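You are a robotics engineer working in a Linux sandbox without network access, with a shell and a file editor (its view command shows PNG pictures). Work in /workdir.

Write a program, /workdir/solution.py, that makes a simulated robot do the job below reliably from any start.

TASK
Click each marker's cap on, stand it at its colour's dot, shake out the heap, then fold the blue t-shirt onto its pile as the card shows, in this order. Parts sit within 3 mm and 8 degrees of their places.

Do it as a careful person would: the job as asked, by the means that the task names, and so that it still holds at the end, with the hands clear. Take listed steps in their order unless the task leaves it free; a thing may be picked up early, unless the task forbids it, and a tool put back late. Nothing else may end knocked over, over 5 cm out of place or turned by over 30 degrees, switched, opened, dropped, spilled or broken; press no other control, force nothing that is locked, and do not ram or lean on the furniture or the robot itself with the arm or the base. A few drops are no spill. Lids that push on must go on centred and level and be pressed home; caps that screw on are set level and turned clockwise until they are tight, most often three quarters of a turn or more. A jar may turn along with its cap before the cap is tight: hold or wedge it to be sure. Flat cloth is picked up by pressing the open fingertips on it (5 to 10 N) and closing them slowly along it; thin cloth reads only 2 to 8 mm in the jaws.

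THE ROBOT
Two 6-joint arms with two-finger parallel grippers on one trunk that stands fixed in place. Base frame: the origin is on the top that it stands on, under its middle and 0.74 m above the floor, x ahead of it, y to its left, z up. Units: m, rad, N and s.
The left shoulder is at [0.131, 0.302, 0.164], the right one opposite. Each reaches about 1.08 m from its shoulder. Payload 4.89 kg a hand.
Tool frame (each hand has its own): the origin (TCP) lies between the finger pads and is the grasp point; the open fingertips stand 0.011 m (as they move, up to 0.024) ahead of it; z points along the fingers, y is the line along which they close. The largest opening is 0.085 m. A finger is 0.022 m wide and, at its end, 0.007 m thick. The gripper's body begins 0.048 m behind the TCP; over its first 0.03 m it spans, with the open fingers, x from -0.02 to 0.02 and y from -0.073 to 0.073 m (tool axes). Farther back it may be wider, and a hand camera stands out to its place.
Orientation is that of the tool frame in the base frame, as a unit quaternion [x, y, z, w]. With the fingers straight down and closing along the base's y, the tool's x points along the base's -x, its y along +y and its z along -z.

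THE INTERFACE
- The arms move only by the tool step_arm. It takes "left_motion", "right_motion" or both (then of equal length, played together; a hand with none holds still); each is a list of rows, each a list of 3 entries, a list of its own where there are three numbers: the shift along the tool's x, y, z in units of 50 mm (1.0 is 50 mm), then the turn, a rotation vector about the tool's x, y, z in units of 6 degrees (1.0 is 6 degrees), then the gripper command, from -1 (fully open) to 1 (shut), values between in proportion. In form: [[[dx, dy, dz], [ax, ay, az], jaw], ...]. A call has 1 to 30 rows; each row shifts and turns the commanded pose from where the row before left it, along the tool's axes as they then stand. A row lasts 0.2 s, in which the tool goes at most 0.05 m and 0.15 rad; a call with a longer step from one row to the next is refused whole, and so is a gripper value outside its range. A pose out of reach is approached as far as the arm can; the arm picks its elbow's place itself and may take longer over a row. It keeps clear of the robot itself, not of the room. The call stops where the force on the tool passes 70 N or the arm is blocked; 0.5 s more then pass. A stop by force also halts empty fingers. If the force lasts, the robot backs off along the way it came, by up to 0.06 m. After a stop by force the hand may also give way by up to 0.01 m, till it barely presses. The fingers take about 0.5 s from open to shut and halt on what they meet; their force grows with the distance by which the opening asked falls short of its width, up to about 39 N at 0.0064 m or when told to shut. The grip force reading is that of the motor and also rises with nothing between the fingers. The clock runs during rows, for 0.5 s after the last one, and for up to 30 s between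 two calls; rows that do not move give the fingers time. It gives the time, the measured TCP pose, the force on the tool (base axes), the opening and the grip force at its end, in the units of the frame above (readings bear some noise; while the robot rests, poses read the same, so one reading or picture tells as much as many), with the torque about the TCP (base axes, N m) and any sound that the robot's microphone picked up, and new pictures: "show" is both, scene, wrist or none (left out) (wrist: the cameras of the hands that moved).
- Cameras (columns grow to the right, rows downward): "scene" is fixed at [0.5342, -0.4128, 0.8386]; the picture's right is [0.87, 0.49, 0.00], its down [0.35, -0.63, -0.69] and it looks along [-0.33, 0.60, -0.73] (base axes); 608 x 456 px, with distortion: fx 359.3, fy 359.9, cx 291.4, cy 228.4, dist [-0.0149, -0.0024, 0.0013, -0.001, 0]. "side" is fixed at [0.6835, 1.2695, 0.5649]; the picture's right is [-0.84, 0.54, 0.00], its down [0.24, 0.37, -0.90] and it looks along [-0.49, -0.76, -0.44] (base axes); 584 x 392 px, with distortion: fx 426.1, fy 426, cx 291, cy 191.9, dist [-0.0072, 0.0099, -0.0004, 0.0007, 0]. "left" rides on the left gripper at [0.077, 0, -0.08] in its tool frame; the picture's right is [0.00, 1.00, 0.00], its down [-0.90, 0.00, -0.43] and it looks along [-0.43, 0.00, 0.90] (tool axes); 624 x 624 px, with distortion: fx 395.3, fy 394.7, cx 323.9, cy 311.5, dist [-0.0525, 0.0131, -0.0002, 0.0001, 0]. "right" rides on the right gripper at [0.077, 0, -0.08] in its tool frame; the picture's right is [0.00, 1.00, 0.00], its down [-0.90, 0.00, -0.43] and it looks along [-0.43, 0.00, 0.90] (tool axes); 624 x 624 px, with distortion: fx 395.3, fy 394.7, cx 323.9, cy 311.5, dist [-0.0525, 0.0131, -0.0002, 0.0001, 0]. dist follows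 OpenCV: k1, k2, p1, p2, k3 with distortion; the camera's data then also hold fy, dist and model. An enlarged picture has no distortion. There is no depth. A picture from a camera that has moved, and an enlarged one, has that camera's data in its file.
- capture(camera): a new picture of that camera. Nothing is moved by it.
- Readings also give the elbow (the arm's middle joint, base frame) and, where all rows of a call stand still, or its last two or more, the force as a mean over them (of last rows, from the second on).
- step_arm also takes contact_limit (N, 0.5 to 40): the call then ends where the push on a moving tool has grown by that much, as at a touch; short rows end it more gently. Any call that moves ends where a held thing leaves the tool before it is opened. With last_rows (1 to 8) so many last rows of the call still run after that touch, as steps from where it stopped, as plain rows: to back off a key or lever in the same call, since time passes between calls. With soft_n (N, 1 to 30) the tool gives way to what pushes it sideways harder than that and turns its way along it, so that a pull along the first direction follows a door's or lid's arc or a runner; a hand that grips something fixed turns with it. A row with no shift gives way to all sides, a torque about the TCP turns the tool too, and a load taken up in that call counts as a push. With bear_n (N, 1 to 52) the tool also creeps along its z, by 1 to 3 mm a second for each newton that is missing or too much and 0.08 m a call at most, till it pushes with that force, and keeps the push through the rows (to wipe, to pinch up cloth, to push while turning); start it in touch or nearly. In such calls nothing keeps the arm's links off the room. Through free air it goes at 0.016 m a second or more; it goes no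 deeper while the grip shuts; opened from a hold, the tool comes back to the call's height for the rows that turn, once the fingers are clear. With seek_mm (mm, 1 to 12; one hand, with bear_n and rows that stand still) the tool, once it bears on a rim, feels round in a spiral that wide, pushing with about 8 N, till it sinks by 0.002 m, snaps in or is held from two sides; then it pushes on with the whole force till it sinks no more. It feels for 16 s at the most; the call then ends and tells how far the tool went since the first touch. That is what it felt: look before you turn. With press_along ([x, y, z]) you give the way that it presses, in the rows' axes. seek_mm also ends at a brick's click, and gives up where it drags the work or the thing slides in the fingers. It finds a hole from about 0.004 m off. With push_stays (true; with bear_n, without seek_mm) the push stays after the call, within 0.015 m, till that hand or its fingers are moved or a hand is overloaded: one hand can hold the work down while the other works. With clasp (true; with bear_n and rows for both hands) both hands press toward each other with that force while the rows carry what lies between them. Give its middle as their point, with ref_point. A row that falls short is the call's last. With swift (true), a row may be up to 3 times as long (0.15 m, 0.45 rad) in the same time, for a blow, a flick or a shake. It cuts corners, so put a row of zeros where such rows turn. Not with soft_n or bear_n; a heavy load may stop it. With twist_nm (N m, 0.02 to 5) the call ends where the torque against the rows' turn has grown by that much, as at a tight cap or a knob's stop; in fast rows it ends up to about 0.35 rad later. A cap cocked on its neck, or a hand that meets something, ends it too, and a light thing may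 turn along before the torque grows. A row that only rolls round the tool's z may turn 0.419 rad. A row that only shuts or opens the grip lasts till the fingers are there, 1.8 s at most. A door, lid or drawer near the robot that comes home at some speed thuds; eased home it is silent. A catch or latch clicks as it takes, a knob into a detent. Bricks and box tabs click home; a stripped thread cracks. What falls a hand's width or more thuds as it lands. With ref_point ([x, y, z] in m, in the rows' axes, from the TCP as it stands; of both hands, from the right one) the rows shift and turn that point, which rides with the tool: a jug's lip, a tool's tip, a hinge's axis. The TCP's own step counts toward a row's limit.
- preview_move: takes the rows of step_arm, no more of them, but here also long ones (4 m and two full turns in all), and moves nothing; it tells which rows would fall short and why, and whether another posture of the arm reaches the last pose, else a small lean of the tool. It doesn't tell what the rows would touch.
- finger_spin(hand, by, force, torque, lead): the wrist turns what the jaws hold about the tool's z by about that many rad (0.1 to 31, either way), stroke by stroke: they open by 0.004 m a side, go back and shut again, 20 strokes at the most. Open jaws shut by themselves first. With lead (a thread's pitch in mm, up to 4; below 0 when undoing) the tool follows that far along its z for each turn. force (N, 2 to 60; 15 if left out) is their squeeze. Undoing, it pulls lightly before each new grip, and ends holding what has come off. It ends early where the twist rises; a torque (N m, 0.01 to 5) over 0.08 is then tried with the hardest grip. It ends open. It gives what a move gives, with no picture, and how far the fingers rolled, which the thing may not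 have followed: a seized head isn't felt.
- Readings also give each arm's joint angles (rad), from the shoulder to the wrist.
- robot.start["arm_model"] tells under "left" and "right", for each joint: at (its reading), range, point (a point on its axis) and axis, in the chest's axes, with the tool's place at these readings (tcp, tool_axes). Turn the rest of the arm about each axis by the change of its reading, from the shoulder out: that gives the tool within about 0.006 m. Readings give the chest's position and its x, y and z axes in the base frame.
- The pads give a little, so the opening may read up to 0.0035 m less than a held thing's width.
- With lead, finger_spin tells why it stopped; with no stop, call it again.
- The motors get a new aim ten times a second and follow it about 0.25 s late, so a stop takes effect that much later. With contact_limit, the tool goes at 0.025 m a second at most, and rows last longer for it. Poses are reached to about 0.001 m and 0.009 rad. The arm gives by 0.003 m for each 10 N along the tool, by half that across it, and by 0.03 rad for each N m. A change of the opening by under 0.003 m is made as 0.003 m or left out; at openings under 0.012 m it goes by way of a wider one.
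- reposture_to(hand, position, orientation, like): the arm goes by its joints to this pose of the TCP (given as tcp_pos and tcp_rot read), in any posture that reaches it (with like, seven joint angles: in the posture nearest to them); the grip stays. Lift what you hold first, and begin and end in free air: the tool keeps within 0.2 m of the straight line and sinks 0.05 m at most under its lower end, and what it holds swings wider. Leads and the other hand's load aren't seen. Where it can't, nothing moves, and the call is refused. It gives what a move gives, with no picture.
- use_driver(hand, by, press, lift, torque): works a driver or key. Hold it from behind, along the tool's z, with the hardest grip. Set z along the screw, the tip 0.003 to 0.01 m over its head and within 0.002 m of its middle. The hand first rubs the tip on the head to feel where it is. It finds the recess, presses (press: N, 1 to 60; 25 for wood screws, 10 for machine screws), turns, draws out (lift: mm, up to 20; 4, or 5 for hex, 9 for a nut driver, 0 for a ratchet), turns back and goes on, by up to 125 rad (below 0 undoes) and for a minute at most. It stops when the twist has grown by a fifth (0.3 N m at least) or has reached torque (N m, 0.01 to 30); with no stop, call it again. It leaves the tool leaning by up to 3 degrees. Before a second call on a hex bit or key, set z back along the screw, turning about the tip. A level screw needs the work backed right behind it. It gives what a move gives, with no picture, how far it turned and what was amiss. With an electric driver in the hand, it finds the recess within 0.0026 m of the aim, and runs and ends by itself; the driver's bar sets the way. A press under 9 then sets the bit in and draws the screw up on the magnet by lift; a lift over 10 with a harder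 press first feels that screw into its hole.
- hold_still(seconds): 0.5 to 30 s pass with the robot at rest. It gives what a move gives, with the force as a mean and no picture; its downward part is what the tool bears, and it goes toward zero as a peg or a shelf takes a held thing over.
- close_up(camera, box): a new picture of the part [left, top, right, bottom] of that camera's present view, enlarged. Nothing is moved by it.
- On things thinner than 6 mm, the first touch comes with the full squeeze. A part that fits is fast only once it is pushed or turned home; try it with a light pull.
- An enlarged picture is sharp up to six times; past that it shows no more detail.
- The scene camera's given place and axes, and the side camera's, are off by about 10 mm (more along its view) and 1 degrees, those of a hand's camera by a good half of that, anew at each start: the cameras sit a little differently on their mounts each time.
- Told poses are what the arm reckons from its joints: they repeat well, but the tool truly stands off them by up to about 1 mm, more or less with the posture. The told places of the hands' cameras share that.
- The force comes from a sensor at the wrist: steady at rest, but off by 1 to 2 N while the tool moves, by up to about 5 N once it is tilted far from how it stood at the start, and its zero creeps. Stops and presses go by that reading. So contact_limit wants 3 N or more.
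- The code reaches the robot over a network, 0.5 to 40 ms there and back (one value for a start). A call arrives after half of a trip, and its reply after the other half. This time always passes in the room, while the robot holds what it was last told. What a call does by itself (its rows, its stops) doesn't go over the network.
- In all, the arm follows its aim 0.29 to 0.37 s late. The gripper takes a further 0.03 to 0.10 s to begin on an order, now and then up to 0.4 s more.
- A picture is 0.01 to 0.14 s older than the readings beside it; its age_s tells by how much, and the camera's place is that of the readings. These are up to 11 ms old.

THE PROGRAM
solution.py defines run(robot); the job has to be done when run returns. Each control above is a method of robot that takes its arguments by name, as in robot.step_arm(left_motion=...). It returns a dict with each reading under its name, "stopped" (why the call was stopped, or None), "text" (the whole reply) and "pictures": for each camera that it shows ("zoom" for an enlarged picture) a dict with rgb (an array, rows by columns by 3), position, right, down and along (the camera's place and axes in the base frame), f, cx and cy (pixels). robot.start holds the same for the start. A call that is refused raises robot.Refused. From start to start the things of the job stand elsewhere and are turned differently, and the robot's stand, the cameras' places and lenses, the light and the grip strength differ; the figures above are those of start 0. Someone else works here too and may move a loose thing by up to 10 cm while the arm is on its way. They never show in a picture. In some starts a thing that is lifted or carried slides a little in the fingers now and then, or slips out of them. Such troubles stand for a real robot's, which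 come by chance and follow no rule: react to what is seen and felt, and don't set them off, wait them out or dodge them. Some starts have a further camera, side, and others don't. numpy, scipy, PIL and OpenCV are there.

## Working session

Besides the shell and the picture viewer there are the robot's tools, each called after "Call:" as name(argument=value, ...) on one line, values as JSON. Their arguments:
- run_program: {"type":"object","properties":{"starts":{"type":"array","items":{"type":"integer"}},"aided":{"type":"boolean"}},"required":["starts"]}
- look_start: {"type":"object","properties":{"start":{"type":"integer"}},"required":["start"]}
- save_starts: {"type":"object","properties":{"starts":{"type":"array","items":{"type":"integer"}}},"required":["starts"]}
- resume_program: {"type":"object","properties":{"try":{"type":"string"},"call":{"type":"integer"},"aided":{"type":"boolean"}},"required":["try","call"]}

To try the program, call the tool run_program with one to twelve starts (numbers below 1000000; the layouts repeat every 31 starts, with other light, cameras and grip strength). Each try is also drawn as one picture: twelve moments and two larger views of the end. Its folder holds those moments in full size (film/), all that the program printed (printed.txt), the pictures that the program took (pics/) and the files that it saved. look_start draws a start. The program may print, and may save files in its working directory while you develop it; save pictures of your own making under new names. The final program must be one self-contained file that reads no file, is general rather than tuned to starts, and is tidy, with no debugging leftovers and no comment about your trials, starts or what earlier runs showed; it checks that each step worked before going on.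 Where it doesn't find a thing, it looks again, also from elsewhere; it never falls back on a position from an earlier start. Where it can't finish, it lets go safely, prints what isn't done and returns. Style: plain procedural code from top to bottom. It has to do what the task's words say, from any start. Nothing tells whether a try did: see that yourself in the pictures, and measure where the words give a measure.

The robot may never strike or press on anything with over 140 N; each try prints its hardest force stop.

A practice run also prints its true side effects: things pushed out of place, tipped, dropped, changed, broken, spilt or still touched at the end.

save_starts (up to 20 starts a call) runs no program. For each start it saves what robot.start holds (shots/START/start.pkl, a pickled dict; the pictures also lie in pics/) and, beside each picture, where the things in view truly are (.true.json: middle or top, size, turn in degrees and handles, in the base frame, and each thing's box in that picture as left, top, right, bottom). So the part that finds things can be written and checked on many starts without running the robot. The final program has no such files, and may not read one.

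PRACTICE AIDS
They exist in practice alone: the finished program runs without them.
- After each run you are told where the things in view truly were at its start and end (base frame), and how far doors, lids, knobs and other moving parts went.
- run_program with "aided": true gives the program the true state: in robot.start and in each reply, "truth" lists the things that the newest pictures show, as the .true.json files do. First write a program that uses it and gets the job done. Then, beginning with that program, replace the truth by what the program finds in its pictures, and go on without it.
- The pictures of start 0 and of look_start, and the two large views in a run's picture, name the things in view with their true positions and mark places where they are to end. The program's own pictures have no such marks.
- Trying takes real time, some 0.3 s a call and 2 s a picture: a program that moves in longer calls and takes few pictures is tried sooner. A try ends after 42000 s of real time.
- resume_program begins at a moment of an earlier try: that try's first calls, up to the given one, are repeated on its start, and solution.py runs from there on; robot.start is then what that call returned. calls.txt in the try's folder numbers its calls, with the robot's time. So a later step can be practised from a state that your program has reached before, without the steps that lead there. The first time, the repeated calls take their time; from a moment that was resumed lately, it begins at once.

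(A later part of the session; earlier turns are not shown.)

Call:
run_program(starts=[280,281,284,286,288,292,294,296,298,331,302,308])

```text
start 280: the program ran to its end; ended at 807 s after 382 calls; force stops 0; side effects: none; picture: runs/089_start280/film.png
truly, at the start (base frame, m): red marker middle [0.34, -0.121, 0.017], turned 104.0 degrees; yellow marker middle [0.45, -0.121, 0.017], turned 104.0 degrees; green marker middle [0.285, -0.121, 0.017], turned 104.0 degrees; purple marker middle [0.395, -0.121, 0.017], turned 104.0 degrees; red marker cap middle [0.175, -0.004, 0.018], turned 82.0 degrees; yellow marker cap middle [0.137, -0.036, 0.018], turned -166.0 degrees; green marker cap middle [0.228, -0.165, 0.019], turned 161.0 degrees; purple marker cap middle [0.03, -0.103, 0.01], turned -60.0 degrees; blue t-shirt middle [0.052, 0.956, -0.005], its own corners (two of the hem, then the upper outer ends) [[0.037, 0.877, -0.038], [0.029, 0.954, -0.039], [0.152, 0.96, -0.039], [-0.028, 0.905, -0.037]], the middle of its top edge [0.116, 1.041, -0.038], 17% lying open; folded blue t-shirt middle [0.35, 0.081, 0.04], turned 91.0 degrees; folded blue t-shirt middle [0.342, 0.076, 0.019], turned 89.0 degrees; class board middle [0.285, -0.002, 0.011], turned 90.0 degrees; marker block middle [0.127, 0.108, 0.029], turned 90.0 degrees
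truly, at the end (base frame, m): red marker middle [0.117, 0.048, 0.083], turned -33.0 degrees; yellow marker middle [0.117, 0.088, 0.083], turned -25.0 degrees; green marker middle [0.117, 0.129, 0.083], turned -29.0 degrees; purple marker middle [0.115, 0.168, 0.083], turned 0.0 degrees; red marker cap middle [0.117, 0.048, 0.138], turned 45.0 degrees; yellow marker cap middle [0.117, 0.088, 0.138], turned 74.0 degrees; green marker cap middle [0.117, 0.129, 0.138], turned 45.0 degrees; purple marker cap middle [0.115, 0.168, 0.138], turned -106.0 degrees; blue t-shirt middle [0.356, 0.08, 0.063], its own corners (two of the hem, then the upper outer ends) [[0.266, 0.045, 0.064], [0.294, 0.115, 0.06], [0.319, 0.024, 0.068], [0.319, 0.137, 0.062]], the middle of its top edge [0.226, 0.075, 0.045], 27% lying open

start 281: the program ran to its end; ended at 1674 s after 734 calls; force stops 0; side effects: none; picture: runs/089_start281/film.png
truly, at the start (base frame, m): red marker middle [0.39, -0.071, 0.017], turned 105.0 degrees; yellow marker middle [0.5, -0.071, 0.017], turned 105.0 degrees; green marker middle [0.335, -0.071, 0.017], turned 105.0 degrees; purple marker middle [0.445, -0.071, 0.017], turned 105.0 degrees; red marker cap middle [0.225, 0.04, 0.019], turned -49.0 degrees; yellow marker cap middle [0.143, 0.018, 0.019], turned 164.0 degrees; green marker cap middle [0.289, -0.096, 0.019], turned 138.0 degrees; purple marker cap middle [0.189, -0.084, 0.019], turned 59.0 degrees; blue t-shirt middle [0.11, 1.012, -0.005], its own corners (two of the hem, then the upper outer ends) [[0.102, 0.932, -0.038], [0.088, 1.009, -0.039], [0.21, 1.023, -0.039], [0.034, 0.956, -0.037]], the middle of its top edge [0.168, 1.102, -0.038], 17% lying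 open; folded blue t-shirt middle [0.4, 0.131, 0.04], turned 91.0 degrees; folded blue t-shirt middle [0.392, 0.126, 0.019], turned 89.0 degrees; class board middle [0.335, 0.048, 0.011], turned 90.0 degrees; marker block middle [0.177, 0.158, 0.029], turned 90.0 degrees
truly, at the end (base frame, m): red marker middle [0.17, 0.097, 0.083], turned -27.0 degrees; yellow marker middle [0.169, 0.136, 0.083], turned -27.0 degrees; green marker middle [0.168, 0.176, 0.083], turned -30.0 degrees; purple marker middle [0.167, 0.217, 0.083], turned 0.0 degrees; red marker cap middle [0.17, 0.097, 0.138], turned -104.0 degrees; yellow marker cap middle [0.169, 0.136, 0.138], turned -134.0 degrees; green marker cap middle [0.169, 0.176, 0.138], turned 59.0 degrees; purple marker cap middle [0.167, 0.217, 0.138], turned -104.0 degrees; blue t-shirt middle [0.409, 0.056, 0.056], its own corners (two of the hem, then the upper outer ends) [[0.461, 0.146, 0.067], [0.369, 0.138, 0.059], [0.445, 0.108, 0.061], [0.345, 0.084, 0.062]], the middle of its top edge [0.426, 0.182, 0.052], 27% lying open
Setback: the shirt doesn't lie square on the pile.
Setback: the arms find no free way.
Setback: the shirt isn't folded.
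Not done: the blue t-shirt isn't folded onto its pile.

start 284: the program ran to its end; ended at 714 s after 359 calls; force stops 0; side effects: none; picture: runs/089_start284/film.png
truly, at the start (base frame, m): red marker middle [0.34, -0.121, 0.017], turned 104.0 degrees; yellow marker middle [0.45, -0.121, 0.017], turned 104.0 degrees; green marker middle [0.285, -0.121, 0.017], turned 104.0 degrees; purple marker middle [0.395, -0.121, 0.017], turned 104.0 degrees; red marker cap middle [0.214, -0.112, 0.019], turned -177.0 degrees; yellow marker cap middle [0.1, -0.055, 0.019], turned -49.0 degrees; green marker cap middle [0.235, -0.148, 0.019], turned 159.0 degrees; purple marker cap middle [0.121, -0.235, 0.01], turned -63.0 degrees; blue t-shirt middle [-0.022, 0.94, -0.005], its own corners (two of the hem, then the upper outer ends) [[-0.031, 0.86, -0.038], [-0.045, 0.937, -0.039], [0.078, 0.951, -0.039], [-0.098, 0.884, -0.037]], the middle of its top edge [0.036, 1.03, -0.038], 17% lying open; folded blue t-shirt middle [0.35, 0.081, 0.04], turned 91.0 degrees; folded blue t-shirt middle [0.342, 0.076, 0.019], turned 89.0 degrees; class board middle [0.285, -0.002, 0.011], turned 90.0 degrees; marker block middle [0.127, 0.108, 0.029], turned 90.0 degrees
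truly, at the end (base frame, m): red marker middle [0.118, 0.048, 0.083], turned -31.0 degrees; yellow marker middle [0.118, 0.087, 0.083], turned -29.0 degrees; green marker middle [0.118, 0.128, 0.083], turned -30.0 degrees; purple marker middle [0.117, 0.167, 0.083], turned 0.0 degrees; red marker cap middle [0.118, 0.048, 0.138], turned 78.0 degrees; yellow marker cap middle [0.118, 0.087, 0.138], turned 75.0 degrees; green marker cap middle [0.118, 0.128, 0.138], turned 63.0 degrees; purple marker cap middle [0.117, 0.167, 0.138], turned 98.0 degrees; blue t-shirt middle [0.354, 0.078, 0.063], its own corners (two of the hem, then the upper outer ends) [[0.251, 0.04, 0.061], [0.245, 0.137, 0.057], [0.326, 0.028, 0.073], [0.343, 0.127, 0.06]], the middle of its top edge [0.23, 0.085, 0.053], 27% lying open

start 286: the program ran to its end; ended at 736 s after 354 calls; force stops 0; side effects: none; picture: runs/089_start286/film.png
truly, at the start (base frame, m): red marker middle [0.34, -0.121, 0.017], turned 105.0 degrees; yellow marker middle [0.45, -0.121, 0.017], turned 105.0 degrees; green marker middle [0.285, -0.121, 0.017], turned 105.0 degrees; purple marker middle [0.395, -0.121, 0.017], turned 105.0 degrees; red marker cap middle [0.171, -0.009, 0.019], turned 131.0 degrees; yellow marker cap middle [0.152, -0.053, 0.019], turned 152.0 degrees; green marker cap middle [0.177, -0.137, 0.019], turned -172.0 degrees; purple marker cap middle [0.119, -0.176, 0.019], turned -58.0 degrees; blue t-shirt middle [0.072, 0.946, -0.005], its own corners (two of the hem, then the upper outer ends) [[0.066, 0.865, -0.038], [0.049, 0.942, -0.039], [0.171, 0.96, -0.039], [-0.002, 0.887, -0.037]], the middle of its top edge [0.126, 1.037, -0.038], 17%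 lying open; folded blue t-shirt middle [0.35, 0.081, 0.04], turned 91.0 degrees; folded blue t-shirt middle [0.342, 0.076, 0.019], turned 89.0 degrees; class board middle [0.285, -0.002, 0.011], turned 90.0 degrees; marker block middle [0.127, 0.108, 0.029], turned 90.0 degrees
truly, at the end (base frame, m): red marker middle [0.119, 0.05, 0.083], turned -30.0 degrees; yellow marker middle [0.119, 0.088, 0.083], turned -33.0 degrees; green marker middle [0.119, 0.129, 0.083], turned -30.0 degrees; purple marker middle [0.119, 0.169, 0.083], turned 3.0 degrees; red marker cap middle [0.119, 0.05, 0.138], turned -134.0 degrees; yellow marker cap middle [0.119, 0.088, 0.138], turned 45.0 degrees; green marker cap middle [0.119, 0.129, 0.138], turned 61.0 degrees; purple marker cap middle [0.119, 0.169, 0.138], turned -75.0 degrees; blue t-shirt middle [0.349, 0.078, 0.062], its own corners (two of the hem, then the upper outer ends) [[0.262, 0.05, 0.06], [0.235, 0.147, 0.062], [0.326, 0.027, 0.069], [0.292, 0.097, 0.057]], the middle of its top edge [0.229, 0.085, 0.054], 28% lying open

start 288: the program ran to its end; ended at 1678 s after 722 calls; force stops 0; side effects: none; picture: runs/089_start288/film.png
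truly, at the start (base frame, m): red marker middle [0.34, -0.021, 0.017], turned 105.0 degrees; yellow marker middle [0.45, -0.021, 0.017], turned 105.0 degrees; green marker middle [0.285, -0.021, 0.017], turned 105.0 degrees; purple marker middle [0.395, -0.021, 0.017], turned 105.0 degrees; red marker cap middle [0.183, -0.015, 0.018], turned -169.0 degrees; yellow marker cap middle [0.026, 0.076, 0.01], turned -1.0 degrees; green marker cap middle [0.237, -0.048, 0.018], turned 147.0 degrees; purple marker cap middle [0.092, -0.055, 0.018], turned 51.0 degrees; blue t-shirt middle [-0.004, 1.051, -0.005], its own corners (two of the hem, then the upper outer ends) [[-0.005, 0.971, -0.038], [-0.026, 1.046, -0.039], [0.095, 1.071, -0.039], [-0.074, 0.989, -0.037]], the middle of its top edge [0.046, 1.146, -0.038], 17% lying open; folded blue t-shirt middle [0.35, 0.181, 0.04], turned 91.0 degrees; folded blue t-shirt middle [0.342, 0.176, 0.019], turned 89.0 degrees; class board middle [0.285, 0.098, 0.011], turned 90.0 degrees
truly, at the end (base frame, m): red marker middle [0.12, 0.147, 0.083], turned -27.0 degrees; yellow marker middle [0.12, 0.187, 0.083], turned -33.0 degrees; green marker middle [0.12, 0.227, 0.083], turned -27.0 degrees; purple marker middle [0.12, 0.267, 0.083], turned 0.0 degrees; red marker cap middle [0.12, 0.147, 0.138], turned -105.0 degrees; yellow marker cap middle [0.12, 0.187, 0.138], turned 45.0 degrees; green marker cap middle [0.12, 0.227, 0.138], turned -107.0 degrees; purple marker cap middle [0.12, 0.267, 0.138], turned 122.0 degrees; blue t-shirt middle [0.184, 0.612, 0.011], its own corners (two of the hem, then the upper outer ends) [[0.378, 0.402, 0.002], [0.32, 0.495, 0.022], [0.016, 0.611, 0.017], [0.313, 0.743, 0.007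]], the middle of its top edge [0.024, 0.74, 0.002], 48% lying open
Setback: the collar isn't in the middle.
Setback: the collar isn't in the middle.
Setback: the shirt isn't folded.
Not done: the blue t-shirt isn't folded onto its pile.

start 292: the program ran to its end; ended at 1749 s after 719 calls; force stops 0; side effects: none; picture: runs/089_start292/film.png
truly, at the start (base frame, m): red marker middle [0.34, -0.221, 0.017], turned 104.0 degrees; yellow marker middle [0.45, -0.221, 0.017], turned 104.0 degrees; green marker middle [0.285, -0.221, 0.017], turned 104.0 degrees; purple marker middle [0.395, -0.221, 0.017], turned 104.0 degrees; red marker cap middle [0.249, -0.187, 0.019], turned -38.0 degrees; yellow marker cap middle [0.175, -0.146, 0.019], turned 115.0 degrees; green marker cap middle [0.239, -0.286, 0.019], turned -7.0 degrees; purple marker cap middle [0.166, -0.249, 0.019], turned -95.0 degrees; blue t-shirt middle [0.022, 0.857, -0.005], its own corners (two of the hem, then the upper outer ends) [[0.016, 0.776, -0.038], [-0.001, 0.853, -0.039], [0.121, 0.872, -0.039], [-0.052, 0.798, -0.037]], the middle of its top edge [0.076, 0.948, -0.038], 17% lying open; folded blue t-shirt middle [0.35, -0.019, 0.04], turned 91.0 degrees; folded blue t-shirt middle [0.342, -0.024, 0.019], turned 89.0 degrees; class board middle [0.285, -0.102, 0.011], turned 90.0 degrees
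truly, at the end (base frame, m): red marker middle [0.118, -0.053, 0.083], turned -30.0 degrees; yellow marker middle [0.118, -0.011, 0.083], turned -29.0 degrees; green marker middle [0.118, 0.028, 0.083], turned -31.0 degrees; purple marker middle [0.118, 0.069, 0.083], turned 0.0 degrees; red marker cap middle [0.118, -0.053, 0.138], turned -120.0 degrees; yellow marker cap middle [0.118, -0.011, 0.138], turned -136.0 degrees; green marker cap middle [0.118, 0.028, 0.138], turned 53.0 degrees; purple marker cap middle [0.118, 0.069, 0.138], turned -67.0 degrees; blue t-shirt middle [0.449, 0.115, 0.037], its own corners (two of the hem, then the upper outer ends) [[0.452, 0.081, 0.038], [0.494, 0.287, 0.01], [0.455, 0.159, 0.066], [0.465, 0.067, 0.013]], the middle of its top edge [0.387, 0.02, 0.054], 27% lying open; rag middle [0.099, 1.064, -0.015], its own corners [[0.035, 1.041, -0.032], [0.099, 0.982, -0.021], [0.046, 1.025, 0.019], [0.112, 1.176, -0.039]], 21% lying open; folded blue t-shirt middle [0.35, -0.019, 0.04], turned 91.0 degrees; class board middle [0.285, -0.102, 0.011], turned 90.0 degrees; folded blue t-shirt middle [0.342, -0.024, 0.019], turned 89.0 degrees
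Setback: the collar isn't in the middle.
Setback: the shirt isn't folded.
Not done: the blue t-shirt isn't folded onto its pile.

start 294: the program ran to its end; ended at 1054 s after 510 calls; force stops 0; side effects: none; picture: runs/089_start294/film.png
truly, at the start (base frame, m): red marker middle [0.34, -0.121, 0.017], turned 104.0 degrees; yellow marker middle [0.45, -0.121, 0.017], turned 104.0 degrees; green marker middle [0.285, -0.121, 0.017], turned 104.0 degrees; purple marker middle [0.395, -0.121, 0.017], turned 104.0 degrees; red marker cap middle [0.228, -0.108, 0.018], turned 91.0 degrees; yellow marker cap middle [0.054, -0.105, 0.009], turned 58.0 degrees; green marker cap middle [0.216, -0.193, 0.019], turned 85.0 degrees; purple marker cap middle [0.121, -0.236, 0.01], turned -61.0 degrees; blue t-shirt middle [0.066, 0.956, -0.005], its own corners (two of the hem, then the upper outer ends) [[0.063, 0.875, -0.038], [0.043, 0.951, -0.039], [0.164, 0.974, -0.039], [-0.006, 0.894, -0.037]], the middle of its top edge [0.116, 1.049, -0.038], 17% lying open; folded blue t-shirt middle [0.35, 0.081, 0.04], turned 91.0 degrees; folded blue t-shirt middle [0.342, 0.076, 0.019], turned 89.0 degrees; class board middle [0.285, -0.002, 0.011], turned 90.0 degrees
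truly, at the end (base frame, m): red marker middle [0.118, 0.049, 0.083], turned -30.0 degrees; yellow marker middle [0.118, 0.088, 0.083], turned -30.0 degrees; green marker middle [0.118, 0.128, 0.083], turned -30.0 degrees; purple marker middle [0.118, 0.169, 0.083], turned 0.0 degrees; red marker cap middle [0.118, 0.049, 0.138], turned 45.0 degrees; yellow marker cap middle [0.118, 0.088, 0.138], turned -45.0 degrees; green marker cap middle [0.118, 0.128, 0.138], turned 51.0 degrees; purple marker cap middle [0.118, 0.169, 0.138], turned 75.0 degrees; blue t-shirt middle [0.356, 0.082, 0.063], its own corners (two of the hem, then the upper outer ends) [[0.246, 0.052, 0.064], [0.287, 0.118, 0.063], [0.329, 0.041, 0.067], [0.327, 0.149, 0.062]], the middle of its top edge [0.239, 0.079, 0.058], 26% lying open
Setback: the fingers met something on their way down.
Setback: the fingers met something on their way down.
Setback: the fingers met something on their way down.
Setback: the fingers met something on their way down.
Setback: the fingers met something on their way down.
Setback: the fingers met something on their way down.

start 296: the program ran to its end; ended at 831 s after 394 calls; force stops 0; side effects: none; picture: runs/089_start296/film.png
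truly, at the start (base frame, m): red marker middle [0.34, -0.121, 0.017], turned 105.0 degrees; yellow marker middle [0.45, -0.121, 0.017], turned 105.0 degrees; green marker middle [0.285, -0.121, 0.017], turned 105.0 degrees; purple marker middle [0.395, -0.121, 0.017], turned 105.0 degrees; red marker cap middle [0.236, -0.107, 0.019], turned -94.0 degrees; yellow marker cap middle [0.155, -0.046, 0.019], turned 10.0 degrees; green marker cap middle [0.183, -0.189, 0.019], turned 156.0 degrees; purple marker cap middle [0.146, -0.174, 0.019], turned -108.0 degrees; blue t-shirt middle [0.042, 0.949, -0.005], its own corners (two of the hem, then the upper outer ends) [[0.023, 0.87, -0.038], [0.019, 0.948, -0.039], [0.142, 0.947, -0.039], [-0.041, 0.902, -0.037]], the middle of its top edge [0.11, 1.03, -0.038], 17% lying open; folded blue t-shirt middle [0.35, 0.081, 0.04], turned 91.0 degrees; folded blue t-shirt middle [0.342, 0.076, 0.019], turned 89.0 degrees; class board middle [0.285, -0.002, 0.011], turned 90.0 degrees
truly, at the end (base frame, m): red marker middle [0.12, 0.049, 0.083], turned -30.0 degrees; yellow marker middle [0.12, 0.09, 0.083], turned -31.0 degrees; green marker middle [0.119, 0.129, 0.083], turned -30.0 degrees; purple marker middle [0.119, 0.169, 0.083], turned 1.0 degrees; red marker cap middle [0.12, 0.049, 0.138], turned 59.0 degrees; yellow marker cap middle [0.12, 0.09, 0.138], turned 75.0 degrees; green marker cap middle [0.119, 0.129, 0.138], turned 45.0 degrees; purple marker cap middle [0.119, 0.169, 0.138], turned 105.0 degrees; blue t-shirt middle [0.367, 0.08, 0.065], its own corners (two of the hem, then the upper outer ends) [[0.272, 0.048, 0.055], [0.28, 0.108, 0.054], [0.35, 0.084, 0.064], [0.344, 0.134, 0.06]],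 the middle of its top edge [0.235, 0.064, 0.052], 27% lying open

start 298: the program ran to its end; ended at 795 s after 392 calls; force stops 0; side effects: none; picture: runs/089_start298/film.png
truly, at the start (base frame, m): red marker middle [0.34, -0.021, 0.017], turned 105.0 degrees; yellow marker middle [0.45, -0.021, 0.017], turned 105.0 degrees; green marker middle [0.285, -0.021, 0.017], turned 105.0 degrees; purple marker middle [0.395, -0.021, 0.017], turned 105.0 degrees; red marker cap middle [0.187, 0.008, 0.018], turned -179.0 degrees; yellow marker cap middle [0.1, 0.012, 0.018], turned 61.0 degrees; green marker cap middle [0.213, -0.083, 0.019], turned 45.0 degrees; purple marker cap middle [0.132, -0.085, 0.018], turned 72.0 degrees; blue t-shirt middle [0.071, 1.036, -0.005], its own corners (two of the hem, then the upper outer ends) [[0.07, 0.956, -0.038], [0.049, 1.031, -0.039], [0.17, 1.056, -0.039], [0.001, 0.973, -0.037]], the middle of its top edge [0.12, 1.131, -0.038], 17% lying open; folded blue t-shirt middle [0.35, 0.181, 0.04], turned 91.0 degrees; folded blue t-shirt middle [0.342, 0.176, 0.019], turned 89.0 degrees; class board middle [0.285, 0.098, 0.011], turned 90.0 degrees; marker block middle [0.127, 0.208, 0.029], turned 90.0 degrees
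truly, at the end (base frame, m): red marker middle [0.118, 0.148, 0.083], turned -31.0 degrees; yellow marker middle [0.118, 0.188, 0.083], turned -30.0 degrees; green marker middle [0.119, 0.229, 0.083], turned -29.0 degrees; purple marker middle [0.119, 0.269, 0.083], turned 3.0 degrees; red marker cap middle [0.118, 0.148, 0.138], turned 50.0 degrees; yellow marker cap middle [0.118, 0.188, 0.138], turned 47.0 degrees; green marker cap middle [0.119, 0.229, 0.138], turned 158.0 degrees; purple marker cap middle [0.119, 0.269, 0.138], turned -75.0 degrees; blue t-shirt middle [0.358, 0.174, 0.063], its own corners (two of the hem, then the upper outer ends) [[0.259, 0.152, 0.064], [0.263, 0.21, 0.059], [0.327, 0.151, 0.065], [0.324, 0.223, 0.065]], the middle of its top edge [0.237, 0.167, 0.055], 27% lying open
Setback: a move was stopped: stopped in row 5 (right hand): the held thing left the tool; the commanded pose is now the measured one.

start 331: the program ran to its end; ended at 794 s after 382 calls; force stops 0; side effects: none; picture: runs/089_start331/film.png
truly, at the start (base frame, m): red marker middle [0.34, -0.221, 0.017], turned 105.0 degrees; yellow marker middle [0.45, -0.221, 0.017], turned 105.0 degrees; green marker middle [0.285, -0.221, 0.017], turned 105.0 degrees; purple marker middle [0.395, -0.221, 0.017], turned 105.0 degrees; red marker cap middle [0.192, -0.212, 0.019], turned 143.0 degrees; yellow marker cap middle [0.101, -0.113, 0.019], turned 103.0 degrees; green marker cap middle [0.193, -0.274, 0.019], turned 59.0 degrees; purple marker cap middle [0.079, -0.29, 0.017], turned -152.0 degrees; blue t-shirt middle [0.068, 0.851, -0.005], its own corners (two of the hem, then the upper outer ends) [[0.064, 0.77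, -0.038], [0.045, 0.846, -0.039], [0.166, 0.868, -0.039], [-0.005, 0.79, -0.037]], the middle of its top edge [0.119, 0.944, -0.038], 17% lying open; folded blue t-shirt middle [0.35, -0.019, 0.04], turned 91.0 degrees; folded blue t-shirt middle [0.342, -0.024, 0.019], turned 89.0 degrees; class board middle [0.285, -0.102, 0.011], turned 90.0 degrees
truly, at the end (base frame, m): red marker middle [0.119, -0.053, 0.083], turned -22.0 degrees; yellow marker middle [0.119, -0.011, 0.083], turned -29.0 degrees; green marker middle [0.119, 0.028, 0.083], turned -30.0 degrees; purple marker middle [0.118, 0.067, 0.083], turned 1.0 degrees; red marker cap middle [0.119, -0.053, 0.138], turned 43.0 degrees; yellow marker cap middle [0.119, -0.011, 0.138], turned -105.0 degrees; green marker cap middle [0.119, 0.028, 0.138], turned -124.0 degrees; purple marker cap middle [0.118, 0.067, 0.138], turned -157.0 degrees; blue t-shirt middle [0.362, -0.019, 0.065], its own corners (two of the hem, then the upper outer ends) [[0.291, -0.03, 0.056], [0.284, 0.048, 0.061], [0.361, -0.061, 0.075], [0.306, -0.024, 0.057]], the middle of its top edge [0.253, -0.039, 0.054], 25% lying open; rag middle [0.099, 1.064, -0.015], its own corners [[0.035, 1.041, -0.032], [0.099, 0.982, -0.021], [0.046, 1.025, 0.019], [0.112, 1.176, -0.039]], 21% lying open; folded blue t-shirt middle [0.35, -0.023, 0.04], turned 89.0 degrees; class board middle [0.285, -0.102, 0.011], turned 90.0 degrees; folded blue t-shirt middle [0.341, -0.025, 0.019], turned 86.0 degrees

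start 302: the program ran to its end; ended at 1846 s after 798 calls; force stops 0; side effects: none; picture: runs/089_start302/film.png
truly, at the start (base frame, m): red marker middle [0.34, -0.021, 0.017], turned 105.0 degrees; yellow marker middle [0.45, -0.021, 0.017], turned 105.0 degrees; green marker middle [0.285, -0.021, 0.017], turned 105.0 degrees; purple marker middle [0.395, -0.021, 0.017], turned 105.0 degrees; red marker cap middle [0.206, -0.005, 0.019], turned -121.0 degrees; yellow marker cap middle [0.112, 0.04, 0.019], turned -88.0 degrees; green marker cap middle [0.139, -0.09, 0.019], turned 165.0 degrees; purple marker cap middle [0.093, -0.131, 0.009], turned -88.0 degrees; blue t-shirt middle [0.017, 1.054, -0.005], its own corners (two of the hem, then the upper outer ends) [[0.004, 0.974, -0.038], [-0.006, 1.052, -0.039], [0.117, 1.059, -0.039], [-0.062, 1.002, -0.037]], the middle of its top edge [0.079, 1.14, -0.038], 17% lying open; folded blue t-shirt middle [0.35, 0.181, 0.04], turned 91.0 degrees; folded blue t-shirt middle [0.342, 0.176, 0.019], turned 89.0 degrees; class board middle [0.285, 0.098, 0.011], turned 90.0 degrees; marker block middle [0.127, 0.208, 0.029], turned 90.0 degrees
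truly, at the end (base frame, m): red marker middle [0.119, 0.146, 0.083], turned -32.0 degrees; yellow marker middle [0.119, 0.188, 0.083], turned -30.0 degrees; green marker middle [0.118, 0.228, 0.083], turned -29.0 degrees; purple marker middle [0.118, 0.268, 0.083], turned -3.0 degrees; red marker cap middle [0.119, 0.146, 0.138], turned 78.0 degrees; yellow marker cap middle [0.119, 0.188, 0.138], turned -73.0 degrees; green marker cap middle [0.118, 0.229, 0.138], turned -114.0 degrees; purple marker cap middle [0.118, 0.268, 0.138], turned -136.0 degrees; blue t-shirt middle [0.343, 0.162, 0.063], its own corners (two of the hem, then the upper outer ends) [[0.25, 0.12, 0.062], [0.281, 0.203, 0.062], [0.349, 0.182, 0.064], [0.305, 0.209, 0.064]], the middle of its top edge [0.222, 0.168, 0.038], 27% lying open
Setback: a cap or marker isn't in the fingers.
Setback: the shirt doesn't lie square on the pile.
Setback: the shirt doesn't lie square on the pile.
Setback: the shirt isn't folded.
Not done: the blue t-shirt isn't folded onto its pile.

start 308: the program ran to its end; ended at 1955 s after 796 calls; force stops 0; side effects: none; picture: runs/089_start308/film.png
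truly, at the start (base frame, m): red marker middle [0.34, -0.171, 0.017], turned 105.0 degrees; yellow marker middle [0.45, -0.171, 0.017], turned 105.0 degrees; green marker middle [0.285, -0.171, 0.017], turned 105.0 degrees; purple marker middle [0.395, -0.171, 0.017], turned 105.0 degrees; red marker cap middle [0.21, -0.132, 0.03], turned -90.0 degrees; yellow marker cap middle [0.147, -0.161, 0.019], turned -10.0 degrees; green marker cap middle [0.245, -0.192, 0.019], turned -134.0 degrees; purple marker cap middle [0.167, -0.244, 0.019], turned 10.0 degrees; blue t-shirt middle [0.071, 0.912, -0.005], its own corners (two of the hem, then the upper outer ends) [[0.07, 0.832, -0.038], [0.048, 0.907, -0.039], [0.169, 0.933, -0.039], [0.0, 0.849, -0.037]], the middle of its top edge [0.119, 1.007, -0.038], 17% lying open; folded blue t-shirt middle [0.35, 0.031, 0.04], turned 91.0 degrees; folded blue t-shirt middle [0.342, 0.026, 0.019], turned 89.0 degrees; class board middle [0.285, -0.052, 0.011], turned 90.0 degrees; marker block middle [0.127, 0.058, 0.029], turned 90.0 degrees
truly, at the end (base frame, m): red marker middle [0.118, -0.003, 0.083], turned -30.0 degrees; yellow marker middle [0.118, 0.038, 0.083], turned -30.0 degrees; green marker middle [0.118, 0.079, 0.083], turned -15.0 degrees; purple marker middle [0.118, 0.119, 0.083], turned 0.0 degrees; red marker cap middle [0.118, -0.003, 0.138], turned 20.0 degrees; yellow marker cap middle [0.118, 0.038, 0.138], turned 74.0 degrees; green marker cap middle [0.118, 0.079, 0.138], turned 74.0 degrees; purple marker cap middle [0.118, 0.119, 0.138], turned 104.0 degrees; blue t-shirt middle [0.361, 0.018, 0.065], its own corners (two of the hem, then the upper outer ends) [[0.27, -0.052, 0.055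], [0.252, 0.087, 0.059], [0.313, -0.005, 0.065], [0.336, 0.066, 0.059]], the middle of its top edge [0.242, 0.022, 0.055], 27% lying open; rag middle [0.099, 1.114, -0.015], its own corners [[0.035, 1.091, -0.032], [0.099, 1.032, -0.021], [0.046, 1.075, 0.019], [0.112, 1.226, -0.039]], 21% lying open; class board middle [0.285, -0.053, 0.011], turned 90.0 degrees; folded blue t-shirt middle [0.351, 0.023, 0.04], turned 89.0 degrees
Setback: the shirt doesn't lie square on the pile.
Setback: the collar isn't in the middle.
Setback: the shirt doesn't lie square on the pile.
Setback: the shirt isn't folded.
Not done: the blue t-shirt isn't folded onto its pile.
```

```bash
cd /workdir; cat maps.py; cat ends.py; python maps.py 089_start288
```

```text
import sys,os,cv2,numpy as np
from redo import *
r=Run(sys.argv[1]); G=r.G; S=G['S']; ims=[]
K=float(os.environ.get('K',1.2))
def px(p): 
    q=(np.asarray(p)[:2]-[-0.15,0.1+S['shift'][1]])/0.002*K; return int(q[0]),int(400*K-q[1])
for k in [int(a) for a in sys.argv[2:]] or r.inspections():
    m=r.map(k)
    if m is None: continue
    i,j=int((-0.15+0.3)/0.002),int((0.1+S['shift'][1]+0.35)/0.002)
    im=np.ascontiguousarray(m['rgb'][i:i+380,j:j+400].transpose(1,0,2)[::-1,:,::-1]); im=cv2.resize(im,None,fx=K,fy=K)
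    im=cv2.convertScaleAbs(im,alpha=1.4)
    st=next(G['next_steps'](m,[]),None); txt=str(k)
    if st:
        txt+=' '+st[0].__name__
        if st[0].__name__=='shake_out': cv2.circle(im,px(st[1]),4,(0,0,255),-1)
        else:
            for p in G['on_shirt'](st[2],*G['outline']([1,-1])[0].T): cv2.circle(im,px(p),1,(0,255,255),-1)
        if st[0].__name__=='spread':
            txt+=str(st[3])
            try:
                for p in (G['cuff_hold'](m,st[2],st[3],0.345)[0],G['hem_hold'](m,st[2],st[3])): cv2.circle(im,px(p),4,(0,0,255),-1)
            except G['Stuck']: pass
    cv2.putText(im,txt,(3,14),0,0.5,(0,255,255),1); ims.append(im)
n=int(os.environ.get('N',4)); ims+=[np.zeros_like(ims[0])]*(-len(ims)%n)
cv2.imwrite('tmp/a.png',np.vstack([np.hstack(ims[i:i+n]) for i in range(0,len(ims),n)]))
import sys,os,cv2,numpy as np
from redo import *
np.set_printoptions(precision=3,suppress=True,linewidth=200)
G=build(); ims=[]; W=int(os.environ.get('W',380))
for dr in sorted(sum([glob.glob('runs/'+a+'*') for a in sys.argv[1:]],[])):
    r=Run(dr[5:],G); S=G['S']; sh=S['shift']
    tops=[k for k in r.num if k and r.hand(k)=='right' and np.linalg.norm(np.array(r.info(k)['position'])-sh-[0.37,0.05,0.45])<0.11 and abs(r.info(k)['position'][2]-0.447)<0.01]
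    if len(tops)<3: print(dr,'no end view'); continue
    m0=G['cloth_map']([r.glance(tops[-2],False)],0.047,(-np.inf,G['boxes']()[0,1,1]+0.03))
    (x,y),size,angle=cv2.minAreaRect((m0['points']*1000).astype(np.float32)); pile=np.array([x/1000,y/1000,(135+(angle+45)%90)*np.pi/180])
    v=r.glance(tops[-1],False); m=G['cloth_map']([v],0.062,(-np.inf,G['boxes']()[0,1,1]+0.03)); u,w=G['in_shirt'](pile,m['points'])
    after=[k for k in r.num if k>tops[-1] and 0.37<r.info(k)['position'][2]<0.40][-3:]
    grid=G['on_shirt'](pile,*np.mgrid[0.16:-0.16:-0.001,-0.16:0.16:0.001])
    im=cv2.resize(G['warp'](v,grid+[0,0,0.062])[:,:,::-1],(W,W)); im=cv2.convertScaleAbs(im,alpha=150/np.median(im[W//3:-W//3,W//3:-W//3,0]))
    k=W/320; cv2.rectangle(im,(int((160-107.5)*k),int((160-122)*k)),(int((160+107.5)*k),int((160+122)*k)),(0,255,255),1); cv2.line(im,(W//2,0),(W//2,40),(0,255,255),1)
    cv2.putText(im,dr[5:],(3,14),0,0.5,(0,255,255),1); ims.append(im)
    txt=''
    if len(after)==3:
        H=G['relief']([r.glance(k,False) for k in after],grid); c=H[60:260,80:240]; txt=f'level {np.median(c):.3f} max {c.max():.3f} all max {H[35:290,55:265].max():.3f}'
        if os.environ.get('H'): ims.append(cv2.resize(cv2.applyColorMap(np.clip((H-0.04)/0.055*255,0,255).astype(np.uint8),cv2.COLORMAP_TURBO),(W,W)))
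    pr=G['find_print'](m)
    print(dr[5:],np.array([u.min(),u.max(),w.min(),w.max()]),pr is not None and np.subtract(G['in_shirt'](pile,pr),G['in_shirt'](pile,G['find_print'](m0))),txt)
n=int(os.environ.get('N',4)); ims+=[np.zeros_like(ims[0])]*(-len(ims)%n)
cv2.imwrite('tmp/a.png',np.vstack([np.hstack(ims[i:i+n]) for i in range(0,len(ims),n)]))
```

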